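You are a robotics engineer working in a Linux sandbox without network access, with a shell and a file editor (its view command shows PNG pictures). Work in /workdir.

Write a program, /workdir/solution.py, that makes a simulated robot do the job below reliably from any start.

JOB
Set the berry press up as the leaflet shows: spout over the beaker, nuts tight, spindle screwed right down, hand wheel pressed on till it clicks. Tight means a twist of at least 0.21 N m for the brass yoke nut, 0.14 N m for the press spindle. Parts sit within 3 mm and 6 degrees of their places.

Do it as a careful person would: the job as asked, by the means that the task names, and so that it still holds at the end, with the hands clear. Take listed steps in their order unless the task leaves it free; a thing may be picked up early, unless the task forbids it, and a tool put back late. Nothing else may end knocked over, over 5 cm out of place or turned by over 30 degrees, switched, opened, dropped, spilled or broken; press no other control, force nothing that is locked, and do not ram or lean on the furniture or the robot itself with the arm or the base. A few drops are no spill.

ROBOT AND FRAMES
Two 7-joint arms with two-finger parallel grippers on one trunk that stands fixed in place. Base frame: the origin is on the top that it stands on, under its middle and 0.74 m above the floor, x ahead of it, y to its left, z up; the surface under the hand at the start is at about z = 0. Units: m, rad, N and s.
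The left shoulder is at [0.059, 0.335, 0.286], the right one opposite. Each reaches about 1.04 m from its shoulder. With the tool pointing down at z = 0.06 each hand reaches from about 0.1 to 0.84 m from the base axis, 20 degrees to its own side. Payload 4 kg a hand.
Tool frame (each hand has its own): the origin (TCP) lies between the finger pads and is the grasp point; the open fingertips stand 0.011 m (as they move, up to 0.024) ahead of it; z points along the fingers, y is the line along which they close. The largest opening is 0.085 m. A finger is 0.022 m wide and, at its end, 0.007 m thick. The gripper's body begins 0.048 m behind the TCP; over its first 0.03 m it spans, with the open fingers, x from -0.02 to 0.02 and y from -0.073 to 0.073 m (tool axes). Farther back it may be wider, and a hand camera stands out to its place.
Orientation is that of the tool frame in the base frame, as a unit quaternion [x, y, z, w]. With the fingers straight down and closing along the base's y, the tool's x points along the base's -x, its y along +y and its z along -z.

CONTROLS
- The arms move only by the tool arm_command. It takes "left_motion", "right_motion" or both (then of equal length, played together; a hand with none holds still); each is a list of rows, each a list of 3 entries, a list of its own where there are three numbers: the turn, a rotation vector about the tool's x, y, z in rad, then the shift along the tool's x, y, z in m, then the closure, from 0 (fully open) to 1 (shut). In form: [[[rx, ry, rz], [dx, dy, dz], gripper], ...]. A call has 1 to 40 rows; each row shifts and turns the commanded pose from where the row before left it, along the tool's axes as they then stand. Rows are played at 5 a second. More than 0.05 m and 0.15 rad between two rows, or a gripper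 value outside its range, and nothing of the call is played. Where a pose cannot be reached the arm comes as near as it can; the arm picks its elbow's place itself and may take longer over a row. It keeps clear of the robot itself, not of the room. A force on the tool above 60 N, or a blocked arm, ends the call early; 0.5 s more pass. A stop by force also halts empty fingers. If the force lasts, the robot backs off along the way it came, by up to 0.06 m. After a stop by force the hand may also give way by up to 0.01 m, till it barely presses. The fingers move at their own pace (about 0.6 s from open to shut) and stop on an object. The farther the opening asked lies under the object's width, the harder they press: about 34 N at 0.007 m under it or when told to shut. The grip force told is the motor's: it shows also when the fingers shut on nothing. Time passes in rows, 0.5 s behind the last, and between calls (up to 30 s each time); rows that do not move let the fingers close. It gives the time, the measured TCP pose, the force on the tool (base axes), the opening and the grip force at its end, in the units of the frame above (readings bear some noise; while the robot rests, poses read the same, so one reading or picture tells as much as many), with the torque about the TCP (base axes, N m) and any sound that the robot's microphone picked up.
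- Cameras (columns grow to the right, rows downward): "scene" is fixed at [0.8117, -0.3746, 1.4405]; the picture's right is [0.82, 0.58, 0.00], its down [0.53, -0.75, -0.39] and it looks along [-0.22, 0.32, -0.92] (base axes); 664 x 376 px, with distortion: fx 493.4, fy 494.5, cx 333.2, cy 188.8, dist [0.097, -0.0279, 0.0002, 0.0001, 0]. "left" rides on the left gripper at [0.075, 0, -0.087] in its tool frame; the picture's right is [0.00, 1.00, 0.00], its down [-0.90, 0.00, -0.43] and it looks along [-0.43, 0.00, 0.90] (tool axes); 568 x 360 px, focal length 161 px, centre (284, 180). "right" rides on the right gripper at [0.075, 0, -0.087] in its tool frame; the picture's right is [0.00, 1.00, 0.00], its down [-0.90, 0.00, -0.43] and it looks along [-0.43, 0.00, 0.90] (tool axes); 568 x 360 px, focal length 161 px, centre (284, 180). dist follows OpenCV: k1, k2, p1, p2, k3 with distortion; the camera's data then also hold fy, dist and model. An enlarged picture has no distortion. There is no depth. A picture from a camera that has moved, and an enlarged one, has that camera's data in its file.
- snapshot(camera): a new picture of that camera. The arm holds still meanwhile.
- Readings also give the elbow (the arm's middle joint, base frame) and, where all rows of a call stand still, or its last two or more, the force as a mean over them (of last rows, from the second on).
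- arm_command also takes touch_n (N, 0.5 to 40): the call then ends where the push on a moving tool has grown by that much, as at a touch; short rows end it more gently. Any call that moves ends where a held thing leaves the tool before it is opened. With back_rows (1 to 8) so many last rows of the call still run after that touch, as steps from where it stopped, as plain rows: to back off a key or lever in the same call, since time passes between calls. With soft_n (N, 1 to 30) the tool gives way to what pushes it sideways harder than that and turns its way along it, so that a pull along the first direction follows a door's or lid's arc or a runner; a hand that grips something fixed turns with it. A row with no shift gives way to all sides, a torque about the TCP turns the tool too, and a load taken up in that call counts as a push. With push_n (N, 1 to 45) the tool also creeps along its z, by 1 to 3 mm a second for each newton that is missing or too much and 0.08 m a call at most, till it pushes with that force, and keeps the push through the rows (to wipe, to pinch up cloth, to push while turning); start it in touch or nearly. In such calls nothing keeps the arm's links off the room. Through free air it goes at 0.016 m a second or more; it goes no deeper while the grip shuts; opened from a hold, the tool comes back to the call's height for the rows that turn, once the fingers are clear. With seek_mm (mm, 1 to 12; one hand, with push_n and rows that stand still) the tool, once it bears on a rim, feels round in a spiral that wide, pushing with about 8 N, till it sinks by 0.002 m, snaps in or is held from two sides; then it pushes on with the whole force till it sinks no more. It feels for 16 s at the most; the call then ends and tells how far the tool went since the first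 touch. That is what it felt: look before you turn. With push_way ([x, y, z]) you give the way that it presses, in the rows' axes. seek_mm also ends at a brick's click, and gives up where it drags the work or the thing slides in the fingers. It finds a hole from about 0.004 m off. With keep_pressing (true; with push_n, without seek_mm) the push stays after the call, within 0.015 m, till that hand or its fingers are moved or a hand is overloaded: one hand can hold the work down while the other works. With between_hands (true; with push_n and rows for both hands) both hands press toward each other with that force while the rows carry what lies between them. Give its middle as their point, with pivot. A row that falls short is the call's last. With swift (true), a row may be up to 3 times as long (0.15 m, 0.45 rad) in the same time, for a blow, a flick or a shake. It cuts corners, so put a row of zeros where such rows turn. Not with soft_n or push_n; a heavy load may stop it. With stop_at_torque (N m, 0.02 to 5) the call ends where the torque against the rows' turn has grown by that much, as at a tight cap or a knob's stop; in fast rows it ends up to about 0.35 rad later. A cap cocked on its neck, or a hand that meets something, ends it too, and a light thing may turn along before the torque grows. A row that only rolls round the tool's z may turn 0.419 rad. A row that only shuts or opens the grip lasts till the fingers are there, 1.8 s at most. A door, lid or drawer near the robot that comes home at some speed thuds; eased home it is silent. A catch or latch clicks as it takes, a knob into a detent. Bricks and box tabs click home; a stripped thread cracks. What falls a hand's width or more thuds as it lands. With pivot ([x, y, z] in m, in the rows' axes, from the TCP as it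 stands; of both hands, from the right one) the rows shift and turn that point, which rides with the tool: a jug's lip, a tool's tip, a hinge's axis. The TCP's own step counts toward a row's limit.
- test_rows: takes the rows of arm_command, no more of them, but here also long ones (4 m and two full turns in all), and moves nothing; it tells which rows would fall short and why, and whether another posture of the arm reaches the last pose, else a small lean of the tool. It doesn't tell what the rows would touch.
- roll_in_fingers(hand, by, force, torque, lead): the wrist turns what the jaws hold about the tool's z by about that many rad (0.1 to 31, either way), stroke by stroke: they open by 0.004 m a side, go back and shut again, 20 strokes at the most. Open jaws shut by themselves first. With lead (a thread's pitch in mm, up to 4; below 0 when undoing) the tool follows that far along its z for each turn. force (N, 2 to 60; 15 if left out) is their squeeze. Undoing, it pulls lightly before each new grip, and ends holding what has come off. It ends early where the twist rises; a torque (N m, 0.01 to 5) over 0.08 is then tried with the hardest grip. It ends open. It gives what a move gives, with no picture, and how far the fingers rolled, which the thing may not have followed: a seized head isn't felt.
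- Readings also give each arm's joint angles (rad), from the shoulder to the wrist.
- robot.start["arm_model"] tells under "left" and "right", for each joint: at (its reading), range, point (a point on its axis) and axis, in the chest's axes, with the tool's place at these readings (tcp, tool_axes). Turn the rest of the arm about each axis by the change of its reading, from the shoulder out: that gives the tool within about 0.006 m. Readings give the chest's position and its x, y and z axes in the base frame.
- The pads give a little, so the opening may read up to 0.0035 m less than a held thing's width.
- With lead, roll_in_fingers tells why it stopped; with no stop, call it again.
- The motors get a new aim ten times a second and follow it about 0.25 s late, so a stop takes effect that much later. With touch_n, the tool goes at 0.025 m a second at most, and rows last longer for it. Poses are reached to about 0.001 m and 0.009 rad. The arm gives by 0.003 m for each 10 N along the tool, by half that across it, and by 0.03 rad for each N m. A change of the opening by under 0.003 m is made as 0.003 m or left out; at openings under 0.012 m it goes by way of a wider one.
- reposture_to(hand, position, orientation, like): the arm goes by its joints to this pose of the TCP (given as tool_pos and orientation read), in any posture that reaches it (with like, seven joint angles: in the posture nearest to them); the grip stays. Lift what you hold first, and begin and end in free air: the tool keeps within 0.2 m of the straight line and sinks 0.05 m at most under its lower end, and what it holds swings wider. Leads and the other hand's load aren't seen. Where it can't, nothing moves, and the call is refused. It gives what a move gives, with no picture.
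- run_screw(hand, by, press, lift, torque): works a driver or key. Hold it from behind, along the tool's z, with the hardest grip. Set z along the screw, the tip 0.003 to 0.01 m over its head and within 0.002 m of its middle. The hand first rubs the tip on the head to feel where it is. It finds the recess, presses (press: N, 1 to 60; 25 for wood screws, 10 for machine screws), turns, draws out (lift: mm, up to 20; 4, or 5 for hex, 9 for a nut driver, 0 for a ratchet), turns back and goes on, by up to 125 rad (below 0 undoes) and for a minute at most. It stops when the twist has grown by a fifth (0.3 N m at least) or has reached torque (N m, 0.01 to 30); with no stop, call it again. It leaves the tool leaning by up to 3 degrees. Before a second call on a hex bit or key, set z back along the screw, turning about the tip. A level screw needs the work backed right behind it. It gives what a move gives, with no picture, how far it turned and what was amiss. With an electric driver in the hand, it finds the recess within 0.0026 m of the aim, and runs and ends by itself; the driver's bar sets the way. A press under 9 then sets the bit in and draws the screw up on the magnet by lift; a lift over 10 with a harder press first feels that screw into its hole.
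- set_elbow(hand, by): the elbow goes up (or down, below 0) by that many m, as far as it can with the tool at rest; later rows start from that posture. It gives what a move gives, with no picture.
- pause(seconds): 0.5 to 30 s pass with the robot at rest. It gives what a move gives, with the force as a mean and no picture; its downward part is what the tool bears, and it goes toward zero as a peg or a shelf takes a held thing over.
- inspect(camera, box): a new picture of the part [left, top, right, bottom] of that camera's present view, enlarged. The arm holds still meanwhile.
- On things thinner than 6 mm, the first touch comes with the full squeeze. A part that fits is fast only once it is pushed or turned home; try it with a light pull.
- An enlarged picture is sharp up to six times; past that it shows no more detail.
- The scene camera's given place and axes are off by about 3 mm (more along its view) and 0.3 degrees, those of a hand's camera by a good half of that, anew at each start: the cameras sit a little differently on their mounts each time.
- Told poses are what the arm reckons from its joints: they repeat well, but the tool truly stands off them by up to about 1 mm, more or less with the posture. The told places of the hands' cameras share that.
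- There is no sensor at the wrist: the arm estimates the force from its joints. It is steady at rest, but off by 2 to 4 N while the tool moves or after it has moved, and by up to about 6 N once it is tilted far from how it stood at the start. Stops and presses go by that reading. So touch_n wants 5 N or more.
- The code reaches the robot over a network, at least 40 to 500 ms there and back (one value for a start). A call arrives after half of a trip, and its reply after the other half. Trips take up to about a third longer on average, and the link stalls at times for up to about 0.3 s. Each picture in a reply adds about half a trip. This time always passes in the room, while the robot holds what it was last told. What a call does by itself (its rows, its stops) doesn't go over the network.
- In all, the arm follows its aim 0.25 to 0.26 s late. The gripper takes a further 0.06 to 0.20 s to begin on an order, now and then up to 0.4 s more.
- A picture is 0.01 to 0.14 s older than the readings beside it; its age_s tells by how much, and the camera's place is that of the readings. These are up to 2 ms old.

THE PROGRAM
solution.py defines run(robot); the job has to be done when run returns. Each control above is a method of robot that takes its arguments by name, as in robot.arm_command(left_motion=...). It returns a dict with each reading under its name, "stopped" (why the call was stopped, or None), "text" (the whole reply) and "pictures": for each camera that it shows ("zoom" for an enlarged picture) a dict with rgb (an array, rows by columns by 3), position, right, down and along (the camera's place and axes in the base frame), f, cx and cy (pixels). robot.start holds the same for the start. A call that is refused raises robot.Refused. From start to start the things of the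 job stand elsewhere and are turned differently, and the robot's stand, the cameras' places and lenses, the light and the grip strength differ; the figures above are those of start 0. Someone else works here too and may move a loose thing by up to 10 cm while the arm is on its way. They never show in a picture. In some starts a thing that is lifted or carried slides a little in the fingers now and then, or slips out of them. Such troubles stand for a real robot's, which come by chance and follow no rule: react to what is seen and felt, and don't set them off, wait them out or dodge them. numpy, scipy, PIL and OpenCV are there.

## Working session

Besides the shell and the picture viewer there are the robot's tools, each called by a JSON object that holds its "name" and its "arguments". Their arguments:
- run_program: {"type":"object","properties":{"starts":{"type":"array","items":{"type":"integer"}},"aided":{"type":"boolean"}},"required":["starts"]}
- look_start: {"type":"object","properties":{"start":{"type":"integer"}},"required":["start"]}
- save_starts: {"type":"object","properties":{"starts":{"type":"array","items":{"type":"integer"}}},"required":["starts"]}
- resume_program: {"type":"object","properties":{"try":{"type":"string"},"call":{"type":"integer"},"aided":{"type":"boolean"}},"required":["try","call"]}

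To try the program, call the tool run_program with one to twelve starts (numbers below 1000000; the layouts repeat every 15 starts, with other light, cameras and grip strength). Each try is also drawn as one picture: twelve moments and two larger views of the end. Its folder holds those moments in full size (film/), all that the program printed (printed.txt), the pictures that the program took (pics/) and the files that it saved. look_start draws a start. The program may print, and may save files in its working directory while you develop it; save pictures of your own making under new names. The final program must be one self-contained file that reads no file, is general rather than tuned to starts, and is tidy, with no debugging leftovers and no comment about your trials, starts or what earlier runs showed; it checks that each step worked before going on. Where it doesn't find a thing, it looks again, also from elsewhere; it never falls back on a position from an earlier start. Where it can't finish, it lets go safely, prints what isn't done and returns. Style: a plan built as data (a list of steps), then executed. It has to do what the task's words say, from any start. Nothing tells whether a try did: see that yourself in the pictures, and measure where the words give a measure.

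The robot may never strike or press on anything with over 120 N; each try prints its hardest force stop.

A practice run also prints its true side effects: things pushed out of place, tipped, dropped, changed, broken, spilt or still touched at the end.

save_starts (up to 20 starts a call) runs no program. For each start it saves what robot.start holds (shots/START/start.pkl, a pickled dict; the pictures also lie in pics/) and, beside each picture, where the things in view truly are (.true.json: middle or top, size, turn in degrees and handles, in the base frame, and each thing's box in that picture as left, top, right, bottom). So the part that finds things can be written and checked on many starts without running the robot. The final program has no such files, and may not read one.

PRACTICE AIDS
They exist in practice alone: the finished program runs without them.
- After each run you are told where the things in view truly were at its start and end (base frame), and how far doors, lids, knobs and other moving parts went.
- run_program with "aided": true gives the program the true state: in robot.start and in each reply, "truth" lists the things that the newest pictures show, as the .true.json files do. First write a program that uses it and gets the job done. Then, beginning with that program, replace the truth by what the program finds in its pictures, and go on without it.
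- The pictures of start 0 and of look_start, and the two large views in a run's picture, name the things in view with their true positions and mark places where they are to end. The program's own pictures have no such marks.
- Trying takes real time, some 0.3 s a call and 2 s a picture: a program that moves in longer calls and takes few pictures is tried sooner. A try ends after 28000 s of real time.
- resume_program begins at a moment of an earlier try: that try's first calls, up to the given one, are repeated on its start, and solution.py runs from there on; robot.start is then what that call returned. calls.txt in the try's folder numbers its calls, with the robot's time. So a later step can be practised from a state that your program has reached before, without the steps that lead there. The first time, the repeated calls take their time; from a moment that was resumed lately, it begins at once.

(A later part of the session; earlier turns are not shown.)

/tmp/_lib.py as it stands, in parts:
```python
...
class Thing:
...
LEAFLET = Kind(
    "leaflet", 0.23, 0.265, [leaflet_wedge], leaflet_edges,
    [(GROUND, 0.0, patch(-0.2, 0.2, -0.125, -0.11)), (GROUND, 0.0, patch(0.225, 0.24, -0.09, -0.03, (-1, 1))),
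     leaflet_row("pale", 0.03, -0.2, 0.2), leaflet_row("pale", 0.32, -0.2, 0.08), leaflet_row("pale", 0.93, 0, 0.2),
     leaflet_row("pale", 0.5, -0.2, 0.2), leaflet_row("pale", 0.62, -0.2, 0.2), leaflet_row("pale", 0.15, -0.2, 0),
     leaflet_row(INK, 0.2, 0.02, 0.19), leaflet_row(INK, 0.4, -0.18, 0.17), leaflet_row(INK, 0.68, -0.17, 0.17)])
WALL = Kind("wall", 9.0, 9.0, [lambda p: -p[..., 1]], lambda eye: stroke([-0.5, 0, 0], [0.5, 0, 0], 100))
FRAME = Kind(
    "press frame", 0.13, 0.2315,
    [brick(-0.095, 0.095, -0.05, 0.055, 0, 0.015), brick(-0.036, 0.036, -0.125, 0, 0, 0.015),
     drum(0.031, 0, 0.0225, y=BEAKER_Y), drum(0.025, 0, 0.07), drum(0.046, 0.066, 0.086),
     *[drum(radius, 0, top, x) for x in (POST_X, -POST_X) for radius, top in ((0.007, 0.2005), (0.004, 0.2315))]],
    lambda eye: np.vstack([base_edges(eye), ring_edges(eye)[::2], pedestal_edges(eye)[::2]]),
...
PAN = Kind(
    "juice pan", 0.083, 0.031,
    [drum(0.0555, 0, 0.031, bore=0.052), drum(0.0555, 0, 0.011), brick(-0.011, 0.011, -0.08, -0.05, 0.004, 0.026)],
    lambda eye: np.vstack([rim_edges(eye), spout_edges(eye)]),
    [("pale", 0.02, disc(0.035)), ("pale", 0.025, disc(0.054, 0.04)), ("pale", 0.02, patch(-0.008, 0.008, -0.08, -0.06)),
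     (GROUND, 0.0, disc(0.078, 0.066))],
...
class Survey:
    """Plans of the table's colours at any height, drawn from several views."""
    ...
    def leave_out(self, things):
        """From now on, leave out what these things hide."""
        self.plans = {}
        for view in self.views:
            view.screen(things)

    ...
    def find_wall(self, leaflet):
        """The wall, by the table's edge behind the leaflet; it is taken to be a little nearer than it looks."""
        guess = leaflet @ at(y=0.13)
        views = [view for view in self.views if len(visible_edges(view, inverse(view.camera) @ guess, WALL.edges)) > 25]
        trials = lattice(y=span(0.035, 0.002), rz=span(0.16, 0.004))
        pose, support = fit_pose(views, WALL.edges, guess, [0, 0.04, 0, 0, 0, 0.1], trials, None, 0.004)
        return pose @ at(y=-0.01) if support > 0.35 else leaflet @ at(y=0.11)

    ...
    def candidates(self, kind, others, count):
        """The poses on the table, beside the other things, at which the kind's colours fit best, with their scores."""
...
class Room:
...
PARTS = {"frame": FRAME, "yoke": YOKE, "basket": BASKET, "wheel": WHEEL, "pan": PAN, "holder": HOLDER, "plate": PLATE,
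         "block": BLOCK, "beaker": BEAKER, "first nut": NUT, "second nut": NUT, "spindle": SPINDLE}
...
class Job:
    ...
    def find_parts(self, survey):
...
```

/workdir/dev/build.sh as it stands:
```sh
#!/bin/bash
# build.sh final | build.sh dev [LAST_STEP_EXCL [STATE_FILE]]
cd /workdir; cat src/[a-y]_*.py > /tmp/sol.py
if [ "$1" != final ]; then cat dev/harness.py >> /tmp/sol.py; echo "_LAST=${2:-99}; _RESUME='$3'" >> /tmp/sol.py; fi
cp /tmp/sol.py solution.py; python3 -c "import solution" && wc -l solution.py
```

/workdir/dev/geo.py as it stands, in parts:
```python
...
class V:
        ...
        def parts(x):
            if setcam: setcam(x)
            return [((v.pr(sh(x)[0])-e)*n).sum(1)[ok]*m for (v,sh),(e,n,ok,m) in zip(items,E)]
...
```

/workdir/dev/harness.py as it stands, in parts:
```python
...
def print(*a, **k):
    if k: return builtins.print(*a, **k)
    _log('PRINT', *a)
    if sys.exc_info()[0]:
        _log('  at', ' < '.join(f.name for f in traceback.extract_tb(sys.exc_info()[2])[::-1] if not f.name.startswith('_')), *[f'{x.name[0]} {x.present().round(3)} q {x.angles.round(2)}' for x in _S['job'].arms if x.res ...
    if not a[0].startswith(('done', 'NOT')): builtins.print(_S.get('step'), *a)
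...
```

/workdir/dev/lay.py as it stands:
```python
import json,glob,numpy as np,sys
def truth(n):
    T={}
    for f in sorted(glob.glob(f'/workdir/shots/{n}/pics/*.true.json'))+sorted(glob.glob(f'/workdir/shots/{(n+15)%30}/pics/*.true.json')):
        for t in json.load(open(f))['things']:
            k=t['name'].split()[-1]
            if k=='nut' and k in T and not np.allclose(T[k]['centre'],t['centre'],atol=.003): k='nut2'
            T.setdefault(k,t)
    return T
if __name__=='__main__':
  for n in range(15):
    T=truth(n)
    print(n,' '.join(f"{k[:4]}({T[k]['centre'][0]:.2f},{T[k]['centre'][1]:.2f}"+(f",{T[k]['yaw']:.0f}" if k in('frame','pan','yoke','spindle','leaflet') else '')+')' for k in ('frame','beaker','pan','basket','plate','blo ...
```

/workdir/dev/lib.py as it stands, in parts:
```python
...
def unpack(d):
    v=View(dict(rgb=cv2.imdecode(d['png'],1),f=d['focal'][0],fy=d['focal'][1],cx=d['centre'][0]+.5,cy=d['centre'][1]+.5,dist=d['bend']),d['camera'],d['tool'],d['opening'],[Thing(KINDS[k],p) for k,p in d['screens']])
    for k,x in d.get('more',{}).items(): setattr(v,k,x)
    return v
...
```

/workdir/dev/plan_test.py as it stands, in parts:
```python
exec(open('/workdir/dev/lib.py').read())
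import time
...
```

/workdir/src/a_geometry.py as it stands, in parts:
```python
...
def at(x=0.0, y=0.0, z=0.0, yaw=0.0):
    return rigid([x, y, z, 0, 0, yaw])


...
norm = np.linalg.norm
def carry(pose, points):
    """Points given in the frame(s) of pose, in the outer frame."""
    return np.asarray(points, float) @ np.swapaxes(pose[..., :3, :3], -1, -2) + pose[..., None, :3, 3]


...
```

```bash
cd /workdir && cat src/g_measure.py src/h_job.py
```

```text
# ---------------------------------------------------------------------------------------------
# Measuring things from close by
# ---------------------------------------------------------------------------------------------

def fit_standing(views, thing, search, edges=None, turn=0.0, sink=0.0006):
    """The pose of an upright thing, within search of where it is thought to be, and how sure that is."""
    edges = edges or thing.kind.edges
    steps = span(search, max(0.001, search / 12))
    trials = lattice(x=steps, y=steps, rz=span(turn, 0.025))
    middle = thing.points(edges).mean(0) if not turn else thing.pose[:3, 3]
    return fit_pose(views, edges, thing.pose, [search, search, sink, 0, 0, turn], trials, at(*middle),
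                    max(0.0012, search / 10))


def fit_fallen(views, thing, edges):
    """The pose of a part that may sit as it should, or have come down on the press askew."""
    edges, turn = edges or thing.kind.edges, 0.0 if thing.kind.round else 0.15
    seated = fit_standing(views, thing, 0.005, edges, turn, 0.001)
    steps, tilts = span(0.021, 0.003), span(0.2, 0.2)
    trials = lattice(x=steps, y=steps, z=np.arange(0, 0.034, 0.003), rx=tilts, ry=tilts, rz=span(turn, 0.15))
    axes = at(*thing.points(edges).mean(0))
    pose, _ = fit_pose(views, edges, thing.pose, [0.02, 0.02, 0.02, 0.2, 0.2, turn], trials, axes, 0.003)
    askew = fit_pose(views, edges, pose, [0.002, 0.002, 0.002, 0.05, 0.05, turn / 3], None, axes)
    return askew if askew[1] > seated[1] + 0.15 else seated


def fit_pan(views, thing, search):
    """The pan's pose, from its rim and then its spout, which a wide search looks for all round."""
    pose, _ = fit_standing(views, thing, search, rim_edges)
    turns = lattice(rz=span(np.pi if search > 0.005 else 0.12, 0.01))
    turned, spout = fit_pose(views, spout_edges, pose, [0, 0, 0, 0, 0, 0.1], turns)
    pose, support = fit_pose(views, PAN.edges, turned if spout > 0.5 else pose, [0.002, 0.002, 0.0006, 0, 0, 0.03])
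    return pose, support if spout > 0.5 or search < 0.005 else 0.0


def resting(places, holder):
    """How the spindle comes to rest on the table and the holder's foot, with its middle and heading at places."""
    stations = np.array([0.003, 0.01, 0.018, 0.026, 0.034, 0.044, 0.054, 0.062, 0.068, 0.074, 0.079, 0.086, 0.093])
    under = carry(inverse(holder.pose) @ places, np.outer(stations - 0.048, [1, 0, 0]))
    heights = spindle_radius(stations) + 0.008 * (abs(under).max(-1) < 0.0405)
    levers = stations - SPINDLE_BALANCE
    behind, ahead = levers < 0, levers > 0
    slopes = (heights[:, None, ahead] - heights[:, behind, None]) / (levers[ahead] - levers[behind, None])
    rises = (heights[:, behind, None] - slopes * levers[behind, None]).reshape(len(places), -1)
    slope = slopes.reshape(rises.shape)[np.arange(len(places)), rises.argmax(1)]
    lying = np.zeros((len(places), 6))
    lying[:, 2], lying[:, 4] = rises.max(1) + (0.048 - SPINDLE_BALANCE) * slope, np.pi / 2 - np.arctan(slope)
    return places @ rigid(lying) @ at(z=-0.048, yaw=np.pi)


def steeliness(view, relatives):
    """For each pose of the spindle, how much bluer the picture is inside its outline than just outside."""
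    logs = np.log(cv2.GaussianBlur(view.rgb.astype(np.float32), (0, 0), 1.0) + 12)
    eye = inverse(relatives[len(relatives) // 2])[:3, 3]
    side = np.cross(UP, eye) / np.hypot(*eye[:2])
    stations = np.r_[np.linspace(0.003, 0.075, 12), 0.082, 0.087, 0.092]
    axis, radii = np.outer(stations, UP), spindle_radius(stations)
    inner = [axis + np.outer(share * radii, side) for share in (-0.45, 0, 0.45)]
    outer = [axis + np.outer(sign * (radii + 0.004), side) for sign in (-1, 1)]
    outer += [np.outer([-wide, 0, wide], side) + z * UP for wide, z in ((0.0, -0.005), (0.008, 0.104))]
    inner, outer = (view.sample(logs[..., 2] - logs[..., 0], view.pixels(carry(relatives, np.vstack(points)))).mean(1)
                    for points in (inner, outer))
    return inner - outer


def fit_lying(views, thing, search):
    """The pose of the spindle as it lies, by its colour and then by its edges; a wide search tries it both ways round."""
    def place_of(pose):
        return at(*carry(pose, [[0, 0, 0.048]])[0, :2], 0, np.arctan2(pose[1, 2], pose[0, 2]))

    steps = span(search, max(0.001, search / 8))
    moves = rigid(lattice(x=steps, y=steps, rz=span(22 * search, max(0.02, 2.5 * search))))
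    fits = []
    for turn in (0, np.pi) if search > 0.01 else (0,):
        poses = resting(place_of(thing.pose) @ at(yaw=turn) @ moves, thing.beneath)
        scores = np.zeros(len(poses))
        for view in views:
            relatives = inverse(view.camera) @ poses
            edges = visible_edges(view, relatives[len(poses) // 2], spindle_outline)
            if len(edges):
                scores += 0.6 * view.agreement(relatives, edges, search / 16) + 2 * steeliness(view, relatives)
        fits.append((poses[scores.argmax()], scores.max() / len(views)))
    pose, support = max(fits, key=lambda fit: fit[1])
    trials = lattice(x=span(0.005, 0.0005), y=span(0.001, 0.0005), z=span(0.001, 0.001), rz=span(0.02, 0.02))
    return fit_pose(views, spindle_edges, pose, [0.003, 0.001, 0.0006, 0, 0.006, 0.015], trials,
                    raised(place_of(pose), 0.011), 0.001)[0], support


def fit_loose(views, thing, search):
    if thing.kind is PAN:
        return fit_pan(views, thing, search)
    if thing.kind is SPINDLE and lean_of(thing.pose) > 1:
        return fit_lying(views, thing, search)
    return fit_standing(views, thing, search, turn=0 if thing.kind.round else 10 * search)


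def locate(views, thing, search):
    """Put a loose thing's pose right from some views."""
    pose, support = fit_loose(views, thing, search)
    if support < thing.kind.sure:
        thing.missed_at.append(thing.pose[:3, 3])
        raise Lost(f"the {thing.kind.name} is not where it was seen")
    thing.pose = pose


def fit_load(view, load, search):
    """The pose of a thing between the pads: where it was, or slid and swung by up to search."""
    pads = view.tool @ at(z=fingertip(view.opening) - 0.008)
    turn = 0.09 if load.kind is PAN else 0.0
    snug = fit_pose([view], load.kind.edges, load.pose, [0.001, 0.0004, 0.0004, 0.005, 0.01, 0.01 + turn],
                    lattice(x=span(0.002, 0.001), rz=span(turn, 0.01)), pads)
    steps = span(search, 0.001)
    slid = fit_pose([view], load.kind.edges, snug[0] if snug[1] > 0.4 else load.pose,
                    [0.004, 0.0004, 0.004, 0.02, 0.08, 0.02 + turn],
                    lattice(x=steps, z=steps[::2], ry=span(20 * search, 0.04)), pads)
    return slid if slid[1] > snug[1] + 0.08 else snug


def measure_load(arm, search):
    """Find how the load sits in the fingers; tells whether it was found."""
    load = arm.load
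    pose, support = fit_load(arm.look(load.points(), search + 0.003), load, search)
    if support >= load.kind.sure:
        load.pose, arm.held = pose, inverse(arm.pose) @ pose
    return support >= load.kind.sure


# ---------------------------------------------------------------------------------------------
# The job: what is known of the table, and the skills that the steps are made of
# ---------------------------------------------------------------------------------------------

PARTS = {"frame": FRAME, "yoke": YOKE, "basket": BASKET, "wheel": WHEEL, "pan": PAN, "holder": HOLDER, "plate": PLATE,
         "block": BLOCK, "beaker": BEAKER, "first nut": NUT, "second nut": NUT, "spindle": SPINDLE}
SURVEY_SPOTS = [(0.24, 0.1), (0.4, 0.36), (0.55, 0.12), (0.82, 0.08)]


class Job:
    def __init__(self, robot):
        self.start = robot.start
        self.readings = dict(robot.start)
        self.arms = [Arm(robot, self.readings, name) for name in ("left", "right")]
        self.room = Room(self.arms)
        self.parts = {name: Thing(kind, at(x=9.0)) for name, kind in PARTS.items()}
        self.parts["spindle"].beneath = self.parts["holder"]
        self.leaflet = None
        self.fixtures = []
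        self.free_ground = np.zeros((0, 3))
        self.barred = []
        self.dice = np.random.default_rng(0)

    # Getting to know the table

    def get_ready(self):
        """Find the wall and the tall things before anything moves, then look the table over."""
        pictures = self.start["pictures"]
        uncalibrated = [arm for arm in self.arms if not arm.calibrate(pictures[arm.name])]
        views = [arm.view(pictures[arm.name]) for arm in self.arms]
        survey = Survey(views + [View(pictures["scene"])])
        self.leaflet = Thing(LEAFLET, next(survey.candidates(LEAFLET, self.room.things, 1))[0])
        survey.leave_out([self.leaflet])
        frame, _ = next(survey.candidates(FRAME, self.room.things, 1))
        self.fixtures = self.room.things + [self.leaflet, Thing(WALL, survey.find_wall(self.leaflet.pose))]
        self.room.things = self.fixtures + [Thing(UNSEEN_FRAME, frame)]
        for arm in self.arms:
            self.room.choose_rest(arm, frame)
        self.rest()
        for arm in uncalibrated:
            arm.calibrate(arm.call("snapshot", camera=arm.name)["pictures"][arm.name])
        self.survey(views)

    def rest(self, *arms):
        for arm in arms or sorted(self.arms, key=lambda arm: -norm(arm.present() - arm.rest)):
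            if norm(arm.present() - arm.rest) > 0.02:
                self.room.travel(arm, arm.rest)
                arm.straighten()

    def survey(self, views, jitter=0.0):
        """Add views of the whole table to those given, and find the frame and all that is still loose."""
        for arm in self.arms:
            arm.set_fingers(FULL_OPENING, wait=False)
            for x, y in SURVEY_SPOTS + self.dice.uniform(-jitter, jitter, (len(SURVEY_SPOTS), 2)):
                spot = np.array([x, arm.side * y, 0.0])
                stances = self.room.viewpoints(arm, spot, 0.42)
                if stances and min(thing.distance(spot) for thing in self.fixtures) > 0.03:
                    with suppress(NoRoute):
                        self.room.travel(arm, stances[0][1])
                        views.append(arm.look())
            self.rest(arm)
        self.find_parts(Survey(views + [View(arm.call("snapshot", camera="scene")["pictures"]["scene"])]))

    def find_parts(self, survey):
        survey.leave_out([self.leaflet])
        self.find_frame(survey)
        press = [thing for thing in self.parts.values() if thing.fitted]
        survey.leave_out([self.leaflet] + press)
        found = self.fixtures + press
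        for thing in self.parts.values():
            if not thing.fitted:
                thing.pose, thing.examined = survey.find(thing, found), False
                views = survey.nearest(thing.pose, thing.kind.edges)
                if thing.kind is PAN and views:
                    thing.pose, _ = fit_pan(views, thing, 0.003)
                found.append(thing)
        self.room.things = found
        spots = grid(np.arange(0.2, 0.8, 0.03), span(0.54, 0.03), [0])
        around = spots[:, None] + ring(0.08, 0, count=12)[:, :3]
        self.free_ground = spots[survey.share(GROUND, around).mean(1) > 0.6]

    def find_frame(self, survey):
        """Find the frame; if it has been moved since, what is fitted to it has gone along."""
        frame = self.parts["frame"]
        if not frame.fitted:
            frame.pose, frame.fitted = survey.find(frame, self.fixtures), True
            frame.pose, _ = survey.follow_frame(frame)
            return
        pose, support = survey.follow_frame(frame)
        shift = pose @ inverse(frame.pose)
        if support > 0.27 and norm(pose[:3, 3] - frame.pose[:3, 3]) + 0.1 * abs(yaw_of(shift)) > 0.006:
            for thing in self.parts.values():
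                if thing.fitted:
                    thing.pose = shift @ thing.pose

    def look_round(self, spot, distance, points=None):
        """Two views of a spot from different sides, by the hand that gets at it best."""
        arm, stances = min(((arm, self.room.viewpoints(arm, spot, distance)) for arm in self.arms),
                           key=lambda pair: pair[1][4][0] if len(pair[1]) > 4 else np.inf)
        if not stances:
            return []
        eyes = (tool_pose([stance for _, stance in stances]) @ LENS)[:, :3, 3]
        costs = np.array([cost for cost, _ in stances]) + self.dice.uniform(0, 0.15, len(stances))
        pairs = np.add.outer(costs, costs) - 12 * np.minimum(norm(eyes[:, None] - eyes, axis=2), 0.13)
        views = []
        arm.set_fingers(FULL_OPENING, wait=False)
        for index in np.unravel_index(pairs.argmin(), pairs.shape):
            with suppress(NoRoute):
                self.room.travel(arm, stances[index][1])
                views.append(arm.look(points, 0.02))
        self.rest(arm)
        return views

    def examine(self, thing):
        """Measure a thing that may lean on another, and that other, from two sides."""
        other, spot = thing.beneath, thing.points().mean(0)
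        near = norm(other.pose[:3, 3] - spot) < 0.11
        views = self.look_round(spot, 0.2, np.vstack([thing.points(), other.points()]) if near else thing.points())
        if not views:
            raise Trouble(f"no hand can look at the {thing.kind.name}")
        if near:
            pose, support = fit_standing(views, other, 0.01, turn=0.15)
            other.pose = pose if support > 0.4 else other.pose
        locate(views, thing, 0.016)
        thing.examined = True

    def free_spots(self, thing, count=12):
        """Free places on the table for a thing, roomy and handy ones first."""
        spots = self.free_ground
        others = [other for other in self.room.things if other is not thing]
        room = np.min([other.distance(spots + [0, 0, z]) for other in others for z in (0.008, 0.08)], axis=0)
        room -= max(thing.kind.radius, thing.kind.height / 2)
        reach = np.min([abs(norm(spots[:, :2] - arm.shoulder[:2], axis=1) - 0.48) for arm in self.arms], axis=0)
        merit = np.minimum(room, 0.08) - 0.15 * reach - 0.06 * norm(spots - thing.pose[:3, 3], axis=1)
        chosen = []
        for index in np.argsort(-merit):
            if room[index] > 0.02 and all(norm(spots[index] - spot) > 0.05 for spot in chosen):
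                chosen.append(spots[index])
        return np.array(chosen[:count]).reshape(-1, 3)

    # Taking and letting go

    def hover(self, arm, grasp):
        arm.set_fingers(FULL_OPENING, wait=False)
        self.room.travel(arm, arm.within_reach(arm.stance(grasp @ at(z=-HOVER))))

    def take(self, way, thing):
        arm, grip = way.arm, way.grip
        self.barred.append(way.grasp(thing))
        self.hover(arm, way.grasp(thing))
        locate([arm.look(thing.points(), 0.02)], thing, 0.008 if thing.examined else 0.016)
        if self.room.costs(arm, way.grasp(thing)[None], grip.gap, self.room.obstacles(arm, thing), least=0) == np.inf:
            raise Trouble(f"the {thing.kind.name} needs another grip")
        arm.grip = grip
        arm.set_fingers(grip.gap, wait=False)
        arm.withdraw(way.grasp(thing) @ at(z=-0.035))
        locate([arm.look(thing.points(), 0.006)], thing, 0.004)
        arm.glide(way.grasp(thing), 0.004, slack=0.0006, touch_n=10)
        arm.set_fingers(0)
        if not arm.holds():
            raise Lost(f"the fingers missed the {thing.kind.name}")
        self.barred.pop()
        arm.load, arm.held, thing.fitted, thing.missed_at = thing, inverse(grip.pose), False, []
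        arm.withdraw(raised(arm.pose, HOVER), 0.008)

    @staticmethod
    def let_go(arm):
        arm.load = arm.grip = None
        arm.set_fingers(min(arm.opening + 0.011, FULL_OPENING))
        arm.withdraw(arm.pose @ at(z=-0.05), 0.008)

    def lay_down(self, arm, goal):
        """Set what an arm holds on the table."""
        thing = arm.load
        self.room.travel(arm, arm.within_reach(arm.stance(raised(goal, HOVER) @ inverse(arm.held))))
        measure_load(arm, 0.01)
        arm.glide(raised(goal, 0.012) @ inverse(arm.held), 0.012)
        arm.sink(0.016)
        self.let_go(arm)
        thing.pose, thing.examined = goal, False

    # Fitting a part to the press

    def peek(self, arm, over, base, mark):
        """Go beside the stance over a seat, and measure the seat past the load."""
        points = base.points(mark)
        turns = np.radians(np.arange(0, 360, 30))
        stances = over + np.array([[far * np.cos(turn), far * np.sin(turn), up, 0, 0, 0]
                                   for far in (0.04, 0.07, 0.1) for turn in turns for up in (0.0, 0.03, 0.07, 0.12)])
        poses = tool_pose(stances)
        rays = (poses @ arm.lens)[:, :3, 3] - points.mean(0)
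        outline = self.room.outline(arm.opening, arm.load, arm.held)
        gap = self.room.clearance(placed(poses, outline), self.room.obstacles(arm))
        merit = (arm.would_see(poses, points[::len(points) // 40 + 1]) - 1.5 * norm(rays, axis=1)
                 + rays[:, 2] / norm(rays, axis=1) - 0.5 * norm(stances - over, axis=1)
                 - 9 * (gap < 0.014) - 9 * (arm.ease(stances) < 0.002))
        turn = 0.05 if base.kind is FRAME and np.ptp(points, axis=0).max() > 0.1 else 0.0
        for _ in range(3):
            best = merit.argmax()
            merit -= 0.5 * (norm(stances - stances[best], axis=1) < 0.06)
            with suppress(NoRoute):
                self.room.travel(arm, stances[best])
                pose, support = fit_standing([arm.look(points, 0.01, [arm.load])], base, 0.007, mark, turn)
                if support >= base.kind.sure:
                    base.pose = raised(pose, base.pose[2, 3] - pose[2, 3])
                    return
        raise Lost(f"the place for the {arm.load.kind.name} is not where it was")

    def stand_over(self, thing, grips, mark):
        """Bring a hand down to one of the grips on a part that is on the press."""
        for arm in sorted(self.arms, key=lambda arm: norm(arm.pose[:3, 3] - thing.pose[:3, 3])):
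            planner = Planner(self.room, thing)
            costs = planner.costs(arm, thing.pose, grips)
            poses = thing.pose @ planner.turns @ np.array([grip.pose for grip in grips])[:, None]
            for pose in self.barred:
                costs += norm(poses - pose, axis=(2, 3)) < 0.8
            if costs.min() < np.inf:
                break
            self.rest(arm)
        else:
            raise Trouble(f"no hand can get at the {thing.kind.name}")
        best = np.unravel_index(costs.argmin(), costs.shape)
        grip, grasp = grips[best[0]], inverse(thing.pose) @ poses[best]
        self.barred.append(poses[best])
        self.hover(arm, raised(poses[best], -0.04))
        pose, support = fit_standing([arm.look(thing.points(mark), 0.01)], thing, 0.005, mark)
        if support < thing.kind.sure:
            raise Lost(f"the {thing.kind.name} is not where it was put")
        thing.pose = raised(pose, thing.pose[2, 3] - pose[2, 3])
        arm.grip = grip
        arm.set_fingers(grip.gap, wait=False)
        arm.withdraw(thing.pose @ grasp @ at(z=-0.025))
        arm.glide(thing.pose @ grasp, 0.004, slack=0.0005, touch_n=10)
        return arm

    @staticmethod
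    def check_seat(arm, thing, seat, edges=None):
        """Look whether a part that was let go sits where it should."""
        thing.pose = seat
        view = arm.look(thing.points(edges), 0.01)
        pose, support = fit_standing([view], thing, 0.005, edges, 0.0 if thing.kind.round else 0.15)
        if support < thing.kind.sure or not thing.kind.sits(pose, seat):
            raise Lost(f"the {thing.kind.name} does not seem to sit in its place")
        thing.pose, thing.fitted = raised(pose, seat[2, 3] - pose[2, 3]), True

    # When a step has gone wrong

    def free_hands(self):
        """Set down what a hand still holds, and bring both hands out of the way."""
        for arm in self.arms:
            if arm.load:
                self.lay_down(arm, self.place_for_load(arm))
            elif arm.grip:
                self.let_go(arm)
        self.rest()

    def place_for_load(self, arm):
        thing = arm.load
        ground = at(x=-0.048) @ LYING if thing.kind is SPINDLE else np.eye(4)
        goals = np.array([at(*spot, yaw=yaw) @ ground for spot in self.free_spots(thing) for yaw in ALL_ROUND[::2]])
        costs = self.room.costs(arm, goals.reshape(-1, 4, 4) @ inverse(arm.held), arm.grip.gap,
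                                self.room.obstacles(arm), (0, 0.03), (0.03,))
        if not np.isfinite(costs).any():
            raise Trouble(f"there is no place to set the {thing.kind.name} down")
        return goals[(costs + 0.003 * np.arange(len(costs))).argmin()]

    def search_seat(self, thing, seat, edges):
        """Look for a part that was last known over its seat; tells whether it is on or about it."""
        if norm(thing.pose[:2, 3] - seat[:2, 3]) > 0.05 or thing.missed_at:
            return False
        thing.pose = seat
        views = self.look_round(thing.points(edges).mean(0), 0.2, thing.points(edges))
        pose, support = fit_fallen(views, thing, edges) if views else (seat, 0.0)
        if support >= 0.5:
            thing.fitted = thing.kind.sits(pose, seat)
            thing.pose = at(*pose[:2, 3], seat[2, 3], yaw_of(pose)) if thing.fitted else pose
        return support >= 0.5

    def search_table(self, thing):
        """Look again at the table, and most closely about where a thing was."""
        self.survey(self.look_round(thing.pose[:3, 3] * [1, 1, 0], 0.36), jitter=0.04)
```

```bash
cd /workdir && cat src/i_plan.py dev/harness.py
```

```text
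# ---------------------------------------------------------------------------------------------
# The steps and the plan
# ---------------------------------------------------------------------------------------------

ATTEMPTS = 8


@dataclass
class Step:
    words: str
    part: str

    def look_again(self, job):
        job.search_table(job.parts[self.part])


@dataclass
class Put(Step):
    """Fetch a part and set it on another, the base.

    mark: the base's edges that show the seat. x, y: the seat in the base's frame. height: of the
    part's foot over the table once it sits. drop: how far it goes down after it could first touch.
    """
    base: str
    mark: object
    height: float
    drop: float
    x: float = 0.0
    y: float = 0.0
    check: object = None

    def seat(self, job):
        base = job.parts[self.base].pose
        return at(*carry(base, [[self.x, self.y, 0]])[0, :2], self.height, yaw_of(base))

    def do(self, job):
        thing = job.parts[self.part]
        if thing.fitted:
            return
        way = self.choose_way(job, thing)
        arm, turn = way.arm, inverse(self.seat(job)) @ way.goal
        job.take(way, thing)
        if not any(self.lower(job, arm, turn, seek) for seek in (4, 6, 9)):
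            raise Trouble(f"the {thing.kind.name} does not go into its place")
        job.let_go(arm)
        job.check_seat(arm, thing, self.seat(job) @ turn, self.check)

    def look_again(self, job):
        if not job.search_seat(job.parts[self.part], self.seat(job), self.check):
            super().look_again(job)

    def choose_way(self, job, thing):
        """A way from where the part is to its seat; where there is none, it is first laid somewhere handier."""
        for _ in range(3):
            job.rest()
            if thing.beneath and lean_of(thing.pose) > 1 and not thing.examined:
                job.examine(thing)
            planner = Planner(job.room, thing)
            way = planner.direct(self.seat(job), self.drop + 0.012, job.barred)
            if way:
                return way
            way = planner.aside(self.seat(job), job.free_spots(thing), job.barred)
            if not way:
                break
            job.take(way, thing)
            job.lay_down(way.arm, way.goal)
        job.barred.clear()
        raise Trouble(f"no hand can bring the {thing.kind.name} to its place")

    def lower(self, job, arm, turn, seek):
        """Set the load on its seat by sight and touch; tells whether it went all the way down."""
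        def tool(above):
            return raised(self.seat(job) @ turn, above) @ inverse(arm.held)

        def over():
            return arm.within_reach(arm.stance(tool(self.drop + 0.012)))

        job.peek(arm, over(), job.parts[self.base], self.mark)
        measure_load(arm, 0.01)
        job.room.travel(arm, over())
        if not measure_load(arm, 0.003):
            return False
        arm.glide(tool(self.drop + 0.004), 0.005, slack=0.0004)
        arm.sink(self.drop + 0.007)
        if arm.load.pose[2, 3] > self.height + 0.002:
            arm.bear_down(8, seek_mm=seek)
        if arm.load.pose[2, 3] > self.height + 0.002:
            arm.withdraw(raised(arm.pose, self.height + self.drop + 0.012 - arm.load.pose[2, 3]), 0.005)
            return False
        return True


@dataclass
class Screw(Step):
    """Turn a part that sits on its thread until it is tight, at about the given height."""
    grips: list
    mark: object
    lead: float
    torque: float
    height: float

    def do(self, job):
        thing = job.parts[self.part]
        arm = job.stand_over(thing, self.grips, self.mark)
        for _ in range(6):
            reply = arm.call("roll_in_fingers", hand=arm.name, by=31, force=15, lead=self.lead, torque=self.torque)
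            sunk = float(reply["fingers rolled"]) / (2 * np.pi) * self.lead / 1000
            thing.pose = raised(thing.pose, -min(sunk, thing.pose[2, 3] - self.height))
            if reply["stopped"]:
                break
        job.let_go(arm)
        if "torque" not in (reply["stopped"] or ""):
            raise Trouble(f"the {thing.kind.name} did not come tight")
        if thing.pose[2, 3] > self.height + 0.0025:
            raise Trouble(f"the {thing.kind.name} jams before it is right down")
        job.check_seat(arm, thing, raised(thing.pose, self.height - thing.pose[2, 3]), self.mark)


@dataclass
class Press(Step):
    """Push a part down with the shut fingers until it clicks."""
    forces: tuple

    def do(self, job):
        thing = job.parts[self.part]
        arm = job.stand_over(thing, pinches(thing.kind.height + 0.004, 0.0, 0.0, tilts=TILTS[:5]), None)
        arm.sink(0.008)
        for force in self.forces:
            heard = arm.bear_down(force, 10)["text"]
            if "snap" in heard or "click" in heard:
                break
        else:
            raise Trouble(f"the {thing.kind.name} did not click")
        job.let_go(arm)
        job.check_seat(arm, thing, thing.pose)


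NUT_GRIPS = pinches(0.004, 0.0293, 0.044, tilts=TILTS[:3])
SPINDLE_GRIPS = pinches(0.076, 0.0276, 0.044, tilts=TILTS[:3])

PLAN = [
    Put("stand the beaker in its ring", "beaker", "frame", FRAME.edges, 0.015, 0.008, y=BEAKER_Y),
    Put("set the pan on the frame, spout over the beaker", "pan", "frame", FRAME.edges, 0.078, 0.008),
    Put("set the basket in the pan", "basket", "frame", post_edges, 0.089, 0.02, check=rim_of_basket),
    Put("lay the plate in the basket", "plate", "frame", post_edges, 0.139, 0.025, check=knob_edges),
    Put("set the block on the plate", "block", "frame", post_edges, 0.151, 0.016),
    Put("set the yoke on the posts", "yoke", "frame", post_edges, 0.2, 0.032),
    Put("start the first nut", "first nut", "frame", yoke_end_edges(1), 0.2235, 0.008, x=POST_X),
    Screw("tighten the first nut", "first nut", NUT_GRIPS, NUT.edges, 1.25, 0.32, 0.216),
    Put("start the second nut", "second nut", "frame", yoke_end_edges(-1), 0.2235, 0.008, x=-POST_X),
    Screw("tighten the second nut", "second nut", NUT_GRIPS, NUT.edges, 1.25, 0.32, 0.216),
    Put("stand the spindle in the yoke", "spindle", "yoke", bush_edges, 0.195, 0.027, check=head_edges),
    Screw("screw the spindle right down", "spindle", SPINDLE_GRIPS, head_edges, 3.0, 0.22, 0.183),
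    Put("set the hand wheel on the spindle", "wheel", "spindle", head_edges, 0.263, 0.016),
    Press("press the hand wheel on till it clicks", "wheel", (28, 36, 44)),
]


def carry_out(step, job):
    """Do a step; after a mishap, free the hands, look again where needed and try anew."""
    job.barred.clear()
    lost = False
    for attempt in range(ATTEMPTS):
        try:
            if attempt:
                job.free_hands()
            if lost:
                step.look_again(job)
                lost = False
            return step.do(job)
        except Trouble as trouble:
            print(f"  {trouble}")
            lost = lost or isinstance(trouble, Lost)
    raise Trouble(f"{ATTEMPTS} attempts failed")


def run(robot):
    job = Job(robot)
    steps = list(PLAN)
    try:
        job.get_ready()
        while steps:
            carry_out(steps[0], job)
            print("done:", steps.pop(0).words)
    except Trouble as trouble:
        print("stopped:", trouble)
    try:
        job.free_hands()
    except Trouble as trouble:
        print("could not bring the hands clear:", trouble)
    for step in steps:
        print("NOT done:", step.words)


# ================= development harness (not part of the final program) =================
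import pickle, time, traceback, sys
np.set_printoptions(precision=4, suppress=True, linewidth=200)
_S = dict(job=None, n=0, calls=0, truth=[])
_KINDS = {k: v for k, v in list(globals().items()) if isinstance(v, Kind)}
def _kname(kind): return next(k for k, v in _KINDS.items() if v is kind)
def _log(*a):
    j = _S['job']
    with open('log.txt', 'a') as f: print(f"[{_S['calls']:3d} {j.readings['t'] if j else 0:6.1f}]", *a, file=f)
import builtins
def print(*a, **k):
    if k: return builtins.print(*a, **k)
    _log('PRINT', *a)
    if sys.exc_info()[0]:
        _log('  at', ' < '.join(f.name for f in traceback.extract_tb(sys.exc_info()[2])[::-1] if not f.name.startswith('_')), *[f'{x.name[0]} {x.present().round(3)} q {x.angles.round(2)}' for x in _S['job'].arms if x.rest is None or norm(x.present() - x.rest) > .02])
    if not a[0].startswith(('done', 'NOT')): builtins.print(_S.get('step'), *a)
class _Proxy:
    def __init__(s, robot, start): s._r = robot; s.start = start; s.Refused = robot.Refused
    def __getattr__(s, name):
        def call(**k):
            _S['calls'] += 1
            r = getattr(s._r, name)(**k)
            if r.get('truth'): _S['truth'] = r['truth']
            extra = [l for l in r['text'].split('\n') if not l.startswith(('left_', 'right_', 'chest', 't:')) and 'joints allow a turn' not in l]
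            if name == 'test_rows':
                if 'every row is in reach' not in r: _log('TEST', r['text'][:300].replace('\n', ' | '))
            elif name not in ('inspect', 'snapshot') and ([l for l in extra if not l.startswith('stops so far')] or r['stopped']):
                extra = [l.replace('the force on the tool changed by as much as was asked', 'TOUCH').split('; the commanded pose')[0] for l in extra]
                h = k.get('hand') or ('left' if 'left_motion' in k else 'right')
                _log('  said', name, h[0], ' | '.join(extra)[:260], 'F', r[h + '_wrist_force'], 'z', r[h + '_tool_pos'][2])
            return r
        return call
def _pack(v): return dict(png=cv2.imencode('.png', v.rgb)[1], focal=v.focal, centre=v.centre, bend=v.bend, camera=v.camera, tool=v.tool, opening=v.opening, screens=[], more=dict(depths=v.depths))
def _save(tag, views, **k):
    _S['n'] += 1
    pickle.dump(dict(tag=tag, views=[_pack(v) for v in views], truth=_S['truth'], **k), open(f"fit{_S['n']:03d}.pkl", 'wb'))
    return _S['n']
def _err(kind, pose):
    c = carry(pose, [[0, {FRAME: -0.035, PAN: -0.0135}.get(kind, 0), kind.height / 2]])[0]
    ts = [t for t in _S['truth'] if t['name'].split()[-1] == kind.name.split()[-1]]
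    if not ts: return ''
    t = min(ts, key=lambda t: norm(t['centre'] - c))
    a = '' if kind.round else ' yaw %.1f' % np.degrees(wrap((yaw_of(pose) - np.radians(t['yaw'])) * len(kind.turns)) / len(kind.turns))
    return f"err {np.round((c - t['centre']) * 1000, 1)}{a} tilt {np.degrees(lean_of(pose)):.1f}/{t['tilt']}"
def _caller():
    n = sys._getframe(2).f_code.co_name
    return 'locate' if n == 'fit_loose' else n
def _wrap_fit(name):
    f = globals()[name]
    def g(views, thing, *a, **k):
        _S['depth'] = _S.get('depth', 0) + 1
        pose, s = f(views, thing, *a, **k); _S['depth'] -= 1
        if not _S['depth'] and _caller() != 'bear_out':
            n = _save(name, views, kind=_kname(thing.kind), guess=thing.pose, pose=pose, support=s, step=_S.get('step'), caller=_caller())
            _log(f"  fit{n} {_caller()} {thing.kind.name} s={s:.2f} moved {np.round((pose[:3,3]-thing.pose[:3,3])*1000,1)} {np.degrees(norm(turn_of(inverse(pose)@thing.pose))):.1f}deg", _err(thing.kind, pose))
        return pose, s
    globals()[name] = g
for _n in ('fit_standing', 'fit_pan', 'fit_lying', 'fit_fallen'): _wrap_fit(_n)
_look = Arm.look
def _look2(s, *a, **k): _S['view'] = _look(s, *a, **k); return _S['view']
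Arm.look = _look2
_ml = measure_load
def measure_load(arm, *a, **k):
    before, held = arm.load.pose, arm.held; ok = _ml(arm, *a, **k)
    n = _save('load', [_S['view']], kind=_kname(arm.load.kind), guess=before, pose=arm.load.pose, ok=ok, step=_S.get('step'), caller='load', nominal=inverse(arm.grip.pose))
    p = at(z=fingertip(arm.opening) - .008); d = inverse(p) @ arm.held @ arm.grip.pose @ p
    _log(f"  fit{n} load {arm.load.kind.name} ok={ok} open {arm.opening:.4f} off {np.round(d[:3,3]*1000,1)} {np.degrees(turn_of(d)).round(1)}", _err(arm.load.kind, arm.load.pose))
    return ok
_fp = Job.find_parts
def _fp2(s, survey):
    _fp(s, survey); n = _save('survey', survey.views, things={k: t.pose for k, t in s.parts.items()}, fixtures=[t.pose for t in s.fixtures])
    _log('survey', n, 'wall', s.fixtures[2].pose[:2, 3], np.degrees(yaw_of(s.fixtures[2].pose)).round(1))
    for k, t in s.parts.items(): _log('    ', k, t.pose[:2, 3], _err(t.kind, t.pose))
Job.find_parts = _fp2
_take = Job.take
def _take2(s, way, thing):
    _log(f"take {thing.kind.name} {way.arm.name} cost {way.cost:.2f} grasp {way.arm.stance(way.grasp(thing))} goal {way.arm.stance(way.goal @ way.grip.pose)}")
    _take(s, way, thing); _log(f"  held {way.arm.opening:.4f} F {way.arm.reading('wrist_force')}")
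Job.take = _take2
_lg = Job.let_go
def _lg2(arm):
    if arm.load: _log(f"  let go at z {arm.load.pose[2,3]:.4f} F {arm.reading('wrist_force')}")
    _lg(arm)
Job.let_go = staticmethod(_lg2)
_sink = Arm.sink
def _sink2(s, *a, **k):
    hit = _sink(s, *a, **k); _log(f"  sank hit={hit} z {(s.load.pose if s.load else s.pose)[2,3]:.4f}"); return hit
Arm.sink = _sink2
_fh = Job.free_hands
def _fh2(s):
    _fh(s)
Job.free_hands = _fh2
_co = carry_out
def carry_out(step, job):
    i = PLAN.index(step) if False else [s is step for s in _FULL].index(True); _S['step'] = i
    pickle.dump(dict(parts={k: (t.pose, t.fitted, t.examined) for k, t in job.parts.items()}, fixtures=[(_kname(t.kind), t.pose) for t in job.fixtures], ground=job.free_ground,
                     arms=[(a.lens, a.rest, a.closure) for a in job.arms], start={k: job.start[k] for k in ('arm_model', 'chest position', 'chest axes')}, calls=_S['calls'], step=i), open(f'state{i}.pkl', 'wb'))
    _log(f'STEP {i} {step.words} (real {time.time() - _S["t0"]:.0f})')
    _co(step, job)
_FULL = list(PLAN)
_init = Job.__init__
def _init2(s, robot): _init(s, robot); _S['job'] = s
Job.__init__ = _init2
_run = run
def run(robot):
    _S.update(t0=time.time(), n=0, calls=0); start = dict(robot.start); first = 0
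    if _RESUME:
        st = pickle.load(open(_RESUME, 'rb')); start.update(st['start']); first = st['step']; _S['calls'] = st['calls']
        def ready(s):
            s.fixtures = [Thing(_KINDS[k], p) for k, p in st['fixtures']]
            s.leaflet = s.fixtures[1]
            for k, v in st['parts'].items(): s.parts[k].pose, s.parts[k].fitted, s.parts[k].examined = v
            s.room.things = s.fixtures + list(s.parts.values()); s.free_ground = st['ground']
            for a, v in zip(s.arms, st['arms']): a.lens, a.rest, a.closure = v
        Job.get_ready = ready
    PLAN[:] = _FULL[first:_LAST]
    _run(_Proxy(robot, start)); _log(f'END (real {time.time() - _S["t0"]:.0f})')
    T = robot.snapshot(camera='scene').get('truth') or []; F = [t for t in T if t['name'].endswith('frame')]
    if F:
        P = at(*F[0]['centre'][:2], 0, np.radians(F[0]['yaw'])) @ at(y=.035); out = []
        want = dict(beaker=(0, -.088, .0425), pan=(0, -.0135, .0935), basket=(0, 0, .1265), plate=(0, 0, .153), block=(0, 0, .166), yoke=(0, 0, .211), nut=(.078, 0, .2245), spindle=(0, 0, .231), wheel=(0, 0, .2755))
        for t in T:
            k = t['name'].split()[-1]
            if k in want:
                c = carry(inverse(P), [t['centre']])[0]; c[0] = abs(c[0]) if k == 'nut' else c[0]; e = (c - want[k]) * 1000
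                out.append(f"{k[:3]} {norm(e[:2]):.1f}/{e[2]:.0f}" + (f"/{np.degrees(wrap(np.radians(t['yaw'] - F[0]['yaw']))):.0f}d" if k == 'pan' else '') + (f" t{t['tilt']}" if t['tilt'] else ''))
        _log('FINAL', ' '.join(out))
```

```bash
cd /workdir && cat dev/lib.py | head -90; ls runs | tail -20; ls runs/023_start46 | head -20
```

```text
import sys,pickle,glob,os
src=''.join(open(f).read() for f in sorted(glob.glob('/workdir/src/[a-y]_*.py')))
open('/tmp/_lib.py','w').write(src)
exec(compile(src,'/tmp/_lib.py','exec'))
np.set_printoptions(precision=4, suppress=True, linewidth=200)
def oldfix(f):
    f=pickle.load(open('/workdir/dev/'+f,'rb')); return LENS@rigid(np.r_[f[:3],-f[3:6]])
def lview(l,lens):
    return View(l[4],l[2]@lens,l[2],l[3])
def overlay(view,pose,model,sc=1,col=(0,255,0),im=None):
    if im is None: im=cv2.resize(view.rgb,None,fx=sc,fy=sc,interpolation=cv2.INTER_CUBIC)[...,::-1].copy()
    rel=inverse(view.camera)@pose
    e=visible_edges(view,rel,model)
    for u,v in (view.pixels(carry(rel,e[:,:3]))+.5)*sc-.5:
        cv2.circle(im,(int(round(u*8)),int(round(v*8))),7,col,-1,cv2.LINE_AA,3)
    return im
def tile(ims,cols,name='/tmp/m.png',sc=1):
    H=max(i.shape[0] for i in ims);W=max(i.shape[1] for i in ims)
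    ims=[np.pad(i,((0,H-i.shape[0]),(0,W-i.shape[1]),(0,0))) for i in ims]
    while len(ims)%cols: ims.append(np.zeros_like(ims[0]))
    im=np.vstack([np.hstack(ims[k:k+cols]) for k in range(0,len(ims),cols)])
    if sc!=1: im=cv2.resize(im,None,fx=sc,fy=sc,interpolation=cv2.INTER_AREA)
    cv2.imwrite(name,im)
def unwrap(view,pose,z0,z1,r,res=1e-4):
    eye=(inverse(pose)@view.camera)[:3,3]; s=np.array([-eye[1],eye[0],0]); s/=norm(s)
    Z,S=np.meshgrid(np.arange(z0,z1,res),np.arange(-r,r,res))
    P=S[...,None]*s+Z[...,None]*UP
    im=view.sample(view.rgb,view.pixels(carry(inverse(view.camera)@pose,P.reshape(-1,3)).reshape(P.shape)))[...,::-1].copy()
    for z in np.arange(np.ceil(z0/.005)*.005,z1,.005): cv2.line(im,(int(round((z-z0)/res)),0),(int(round((z-z0)/res)),8+6*(round(z/.005)%2==0)),(255,0,0),1)
    return im
sys.path.insert(0,'/workdir/dev')
from lay import truth as truth_of
def start_of(n): return pickle.load(open(f'/workdir/shots/{n}/start.pkl','rb'))
def tool_of(st,h):
    P=np.eye(4); P[:3,:3]=Rotation.from_quat(st[h+'_orientation']).as_matrix(); P[:3,3]=st[h+'_tool_pos']; return P
def tpose(T,k):
    t=T[k]; P=at(t['centre'][0],t['centre'][1],0,np.radians(t['yaw']))
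    return P@at(y={'frame':0.035,'pan':0.0135}.get(k,0))
def old_views(tag):
    L=pickle.load(open('/workdir/runs/005_start4/log.pkl','rb')); out=[]
    for l in L:
        if l[0]==tag:
            P=np.eye(4); P[:3,3]=l[2][0]; P[:3,:3]=l[2][1]
            out.append(View(l[3],P@oldfix('fix4b.pkl' if l[1][0]=='r' else 'fix4l.pkl'),P,.085))
    return out
def refine(views,make,g0,pose,names=None,reach=.001,yaw=False):
    """make(g)->model; per-view xy offsets with prior"""
    g=np.array(g0,float); n=len(g); x=np.zeros(n+3+2*len(views)); x[:n]=g
    def rel(x,i): return inverse(views[i].camera)@pose@at(x[n]+x[n+3+2*i],x[n+1]+x[n+4+2*i],0,x[n+2])
    for w in (2,1.5,1,.7,.5):
        F=[];M=[]
        for i,v in enumerate(views):
            eye=inverse(rel(x,i))[:3,3]; e=make(x[:n])(eye); m=v.shows(carry(rel(x,i),e[:,:3])); M.append((eye,m)); F.append(v.find_edges(rel(x,i),e[m],reach*w))
        res=lambda x:np.concatenate([((v.pixels(carry(rel(x,i),make(x[:n])(M[i][0])[M[i][1],:3]))-F[i][0])*F[i][1]).sum(1)*F[i][2] for i,v in enumerate(views)])
        ok=np.concatenate([f[3] for f in F])
        for it in range(3):
            r=res(x); W=ok/(1+(r/(reach*w/4))**2)/(1.5e-4**2)/8
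            J=np.array([(res(x+1e-5*e)-r)/1e-5 for e in np.eye(len(x))]).T
            st=np.r_[[.002]*n,.003,.003,.03 if yaw else 1e-6,[.0003]*(2*len(views))]**-2; x0=np.r_[g0,np.zeros(len(x)-n)]
            x-=np.linalg.solve(J.T*W@J+np.diag(st),J.T*W@r+st*(x-x0))
    print('g',np.round(x[:n]*1000,2),'pose',x[n:n+3],'support',(ok&(abs(r)<3e-4)).mean().round(2))
    return x[:n],pose@at(x[n],x[n+1],0,x[n+2])
KINDS={k:v for k,v in list(globals().items()) if isinstance(v,Kind)}
def unpack(d):
    v=View(dict(rgb=cv2.imdecode(d['png'],1),f=d['focal'][0],fy=d['focal'][1],cx=d['centre'][0]+.5,cy=d['centre'][1]+.5,dist=d['bend']),d['camera'],d['tool'],d['opening'],[Thing(KINDS[k],p) for k,p in d['screens']])
    for k,x in d.get('more',{}).items(): setattr(v,k,x)
    return v
def fit_of(run,n):
    f=pickle.load(open(glob.glob(f'/workdir/runs/{run}*/fit{n:03d}.pkl')[0],'rb')); f['views']=[unpack(d) for d in f['views']]; return f
import re
def all_fits(pattern,want=lambda f:True):
    for p in sorted(glob.glob(f'/workdir/runs/{pattern}/fit*.pkl')):
        f=pickle.load(open(p,'rb'))
        if 'kind' in f and want(f):
            f['views']=[unpack(d) for d in f['views']]; f['id']=p.split('/')[-2].replace('_start','_')+':'+str(int(p[-7:-4])); yield f
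def true_pose(f,near=None):
    K=KINDS[f['kind']]; near=f['pose'] if near is None else near; off=[0,{FRAME:-.035,PAN:-.0135}.get(K,0),K.height/2]
    ts=[t for t in f['truth'] if t['name'].split()[-1]==K.name.split()[-1]]
    if not ts: return None
    t=min(ts,key=lambda t:norm(t['centre']-carry(near,[off])[0]))
    if K.round: P=near.copy(); P[:3,3]+=t['centre']-carry(near,[off])[0]; return P
    y=np.radians(t['yaw']); y=yaw_of(near)+wrap((y-yaw_of(near))*len(K.turns))/len(K.turns)
    return at(*t['centre'],y)@at(*-np.array(off))
022_start37
022_start38
022_start39
022_start40
022_start41
022_start42
022_start43
023_start46
023_start47
023_start48
023_start49
023_start50
023_start51
023_start52
023_start53
023_start54
023_start55
023_start56
023_start57
024_start50
calls.txt
film
film.png
fit001.pkl
fit002.pkl
fit003.pkl
fit004.pkl
fit005.pkl
fit006.pkl
fit007.pkl
fit008.pkl
fit009.pkl
fit010.pkl
fit011.pkl
fit012.pkl
fit013.pkl
fit014.pkl
fit015.pkl
fit016.pkl
fit017.pkl
```

```bash
cd /workdir && cat > dev/sv3.py <<'E'
exec(open('/workdir/dev/lib.py').read())
import time
def err(kind,pose,T):
    c=carry(pose,[[0,{FRAME:-.035,PAN:-.0135}.get(kind,0),kind.height/2]])[0]
    ts=[t for t in T if t['name'].split()[-1]==kind.name.split()[-1]]
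    if not ts: return -1
    return min(norm(t['centre'][:2]-c[:2]) for t in ts)*1000
for p in sorted(glob.glob(f'/workdir/runs/{sys.argv[1]}/fit001.pkl')):
    f=pickle.load(open(p,'rb'))
    if f['tag']!='survey':
        for q in sorted(glob.glob(p.replace('fit001','fit*'))):
            f=pickle.load(open(q,'rb'))
            if f['tag']=='survey': break
    n=int(p.split('_start')[1].split('/')[0])
    T=list(truth_of(n%15).values())
    views=[unpack(d) for d in f['views']]
    j=Job.__new__(Job); j.room=Room([]); j.parts={name: Thing(kind, at(x=9.0)) for name, kind in PARTS.items()}
    j.parts['spindle'].beneath=j.parts['holder']
    t0=time.time()
    s=Survey(views[:2]+views[-1:])
    j.leaflet=Thing(LEAFLET,next(s.candidates(LEAFLET,j.room.things,1))[0]); s.leave_out([j.leaflet])
    fr,_=next(s.candidates(FRAME,j.room.things,1))
    j.fixtures=j.room.things+[j.leaflet,Thing(WALL,s.find_wall(j.leaflet.pose))]
    t1=time.time()
    j.find_parts(Survey(views))
    print(n,'t %.1f %.1f'%(t1-t0,time.time()-t1),'fr0 %.0f'%err(FRAME,fr,T),' '.join('%s %.1f'%(k[:3],err(t.kind,t.pose,T)) for k,t in j.parts.items()),len(j.free_ground),flush=True)
E
(python3 dev/sv3.py '023_start4[6-9]' > /tmp/a.txt 2>&1 &  python3 dev/sv3.py '023_start5[0-3]' > /tmp/b.txt 2>&1; wait); cat /tmp/a.txt /tmp/b.txt
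```

```text
46 t 3.7 16.7 fr0 4 fra 0.8 yok 1.0 bas 1.0 whe 3.2 pan 1.7 hol 2.2 pla 1.4 blo 1.4 bea 1.4 fir 1.0 sec 1.0 spi 2.0 385
47 t 5.0 16.3 fr0 5 fra 1.8 yok 0.0 bas 2.0 whe 2.2 pan 0.8 hol 0.0 pla 1.4 blo 1.4 bea 2.2 fir 2.2 sec 1.4 spi 1.3 332
48 t 4.9 18.3 fr0 2 fra 0.2 yok 2.2 bas 1.4 whe 2.0 pan 1.4 hol 0.0 pla 1.4 blo 1.0 bea 1.4 fir 1.4 sec 1.0 spi 1.5 356
49 t 4.9 14.7 fr0 3 fra 1.8 yok 3.2 bas 5.7 whe 3.2 pan 1.2 hol 2.2 pla 1.0 blo 2.2 bea 1.4 fir 1.4 sec 1.4 spi 0.4 491
50 t 3.7 16.4 fr0 4 fra 1.5 yok 2.2 bas 2.2 whe 3.0 pan 1.0 hol 0.0 pla 1.0 blo 0.0 bea 1.4 fir 1.4 sec 2.2 spi 2.1 324
51 t 5.0 17.8 fr0 1 fra 1.3 yok 0.0 bas 3.6 whe 2.0 pan 2.1 hol 0.0 pla 1.4 blo 2.0 bea 1.4 fir 0.0 sec 0.0 spi 1.1 332
52 t 4.9 18.6 fr0 3 fra 1.6 yok 0.0 bas 2.0 whe 2.8 pan 2.3 hol 2.0 pla 2.0 blo 2.0 bea 1.4 fir 1.4 sec 1.4 spi 3.0 344
53 t 5.0 15.3 fr0 7 fra 1.3 yok 0.0 bas 0.0 whe 2.2 pan 3.3 hol 1.0 pla 1.4 blo 1.4 bea 1.4 fir 1.0 sec 2.0 spi 0.4 343
```

```bash
cd /workdir && dev/build.sh dev
```

```text
2103 solution.py
```

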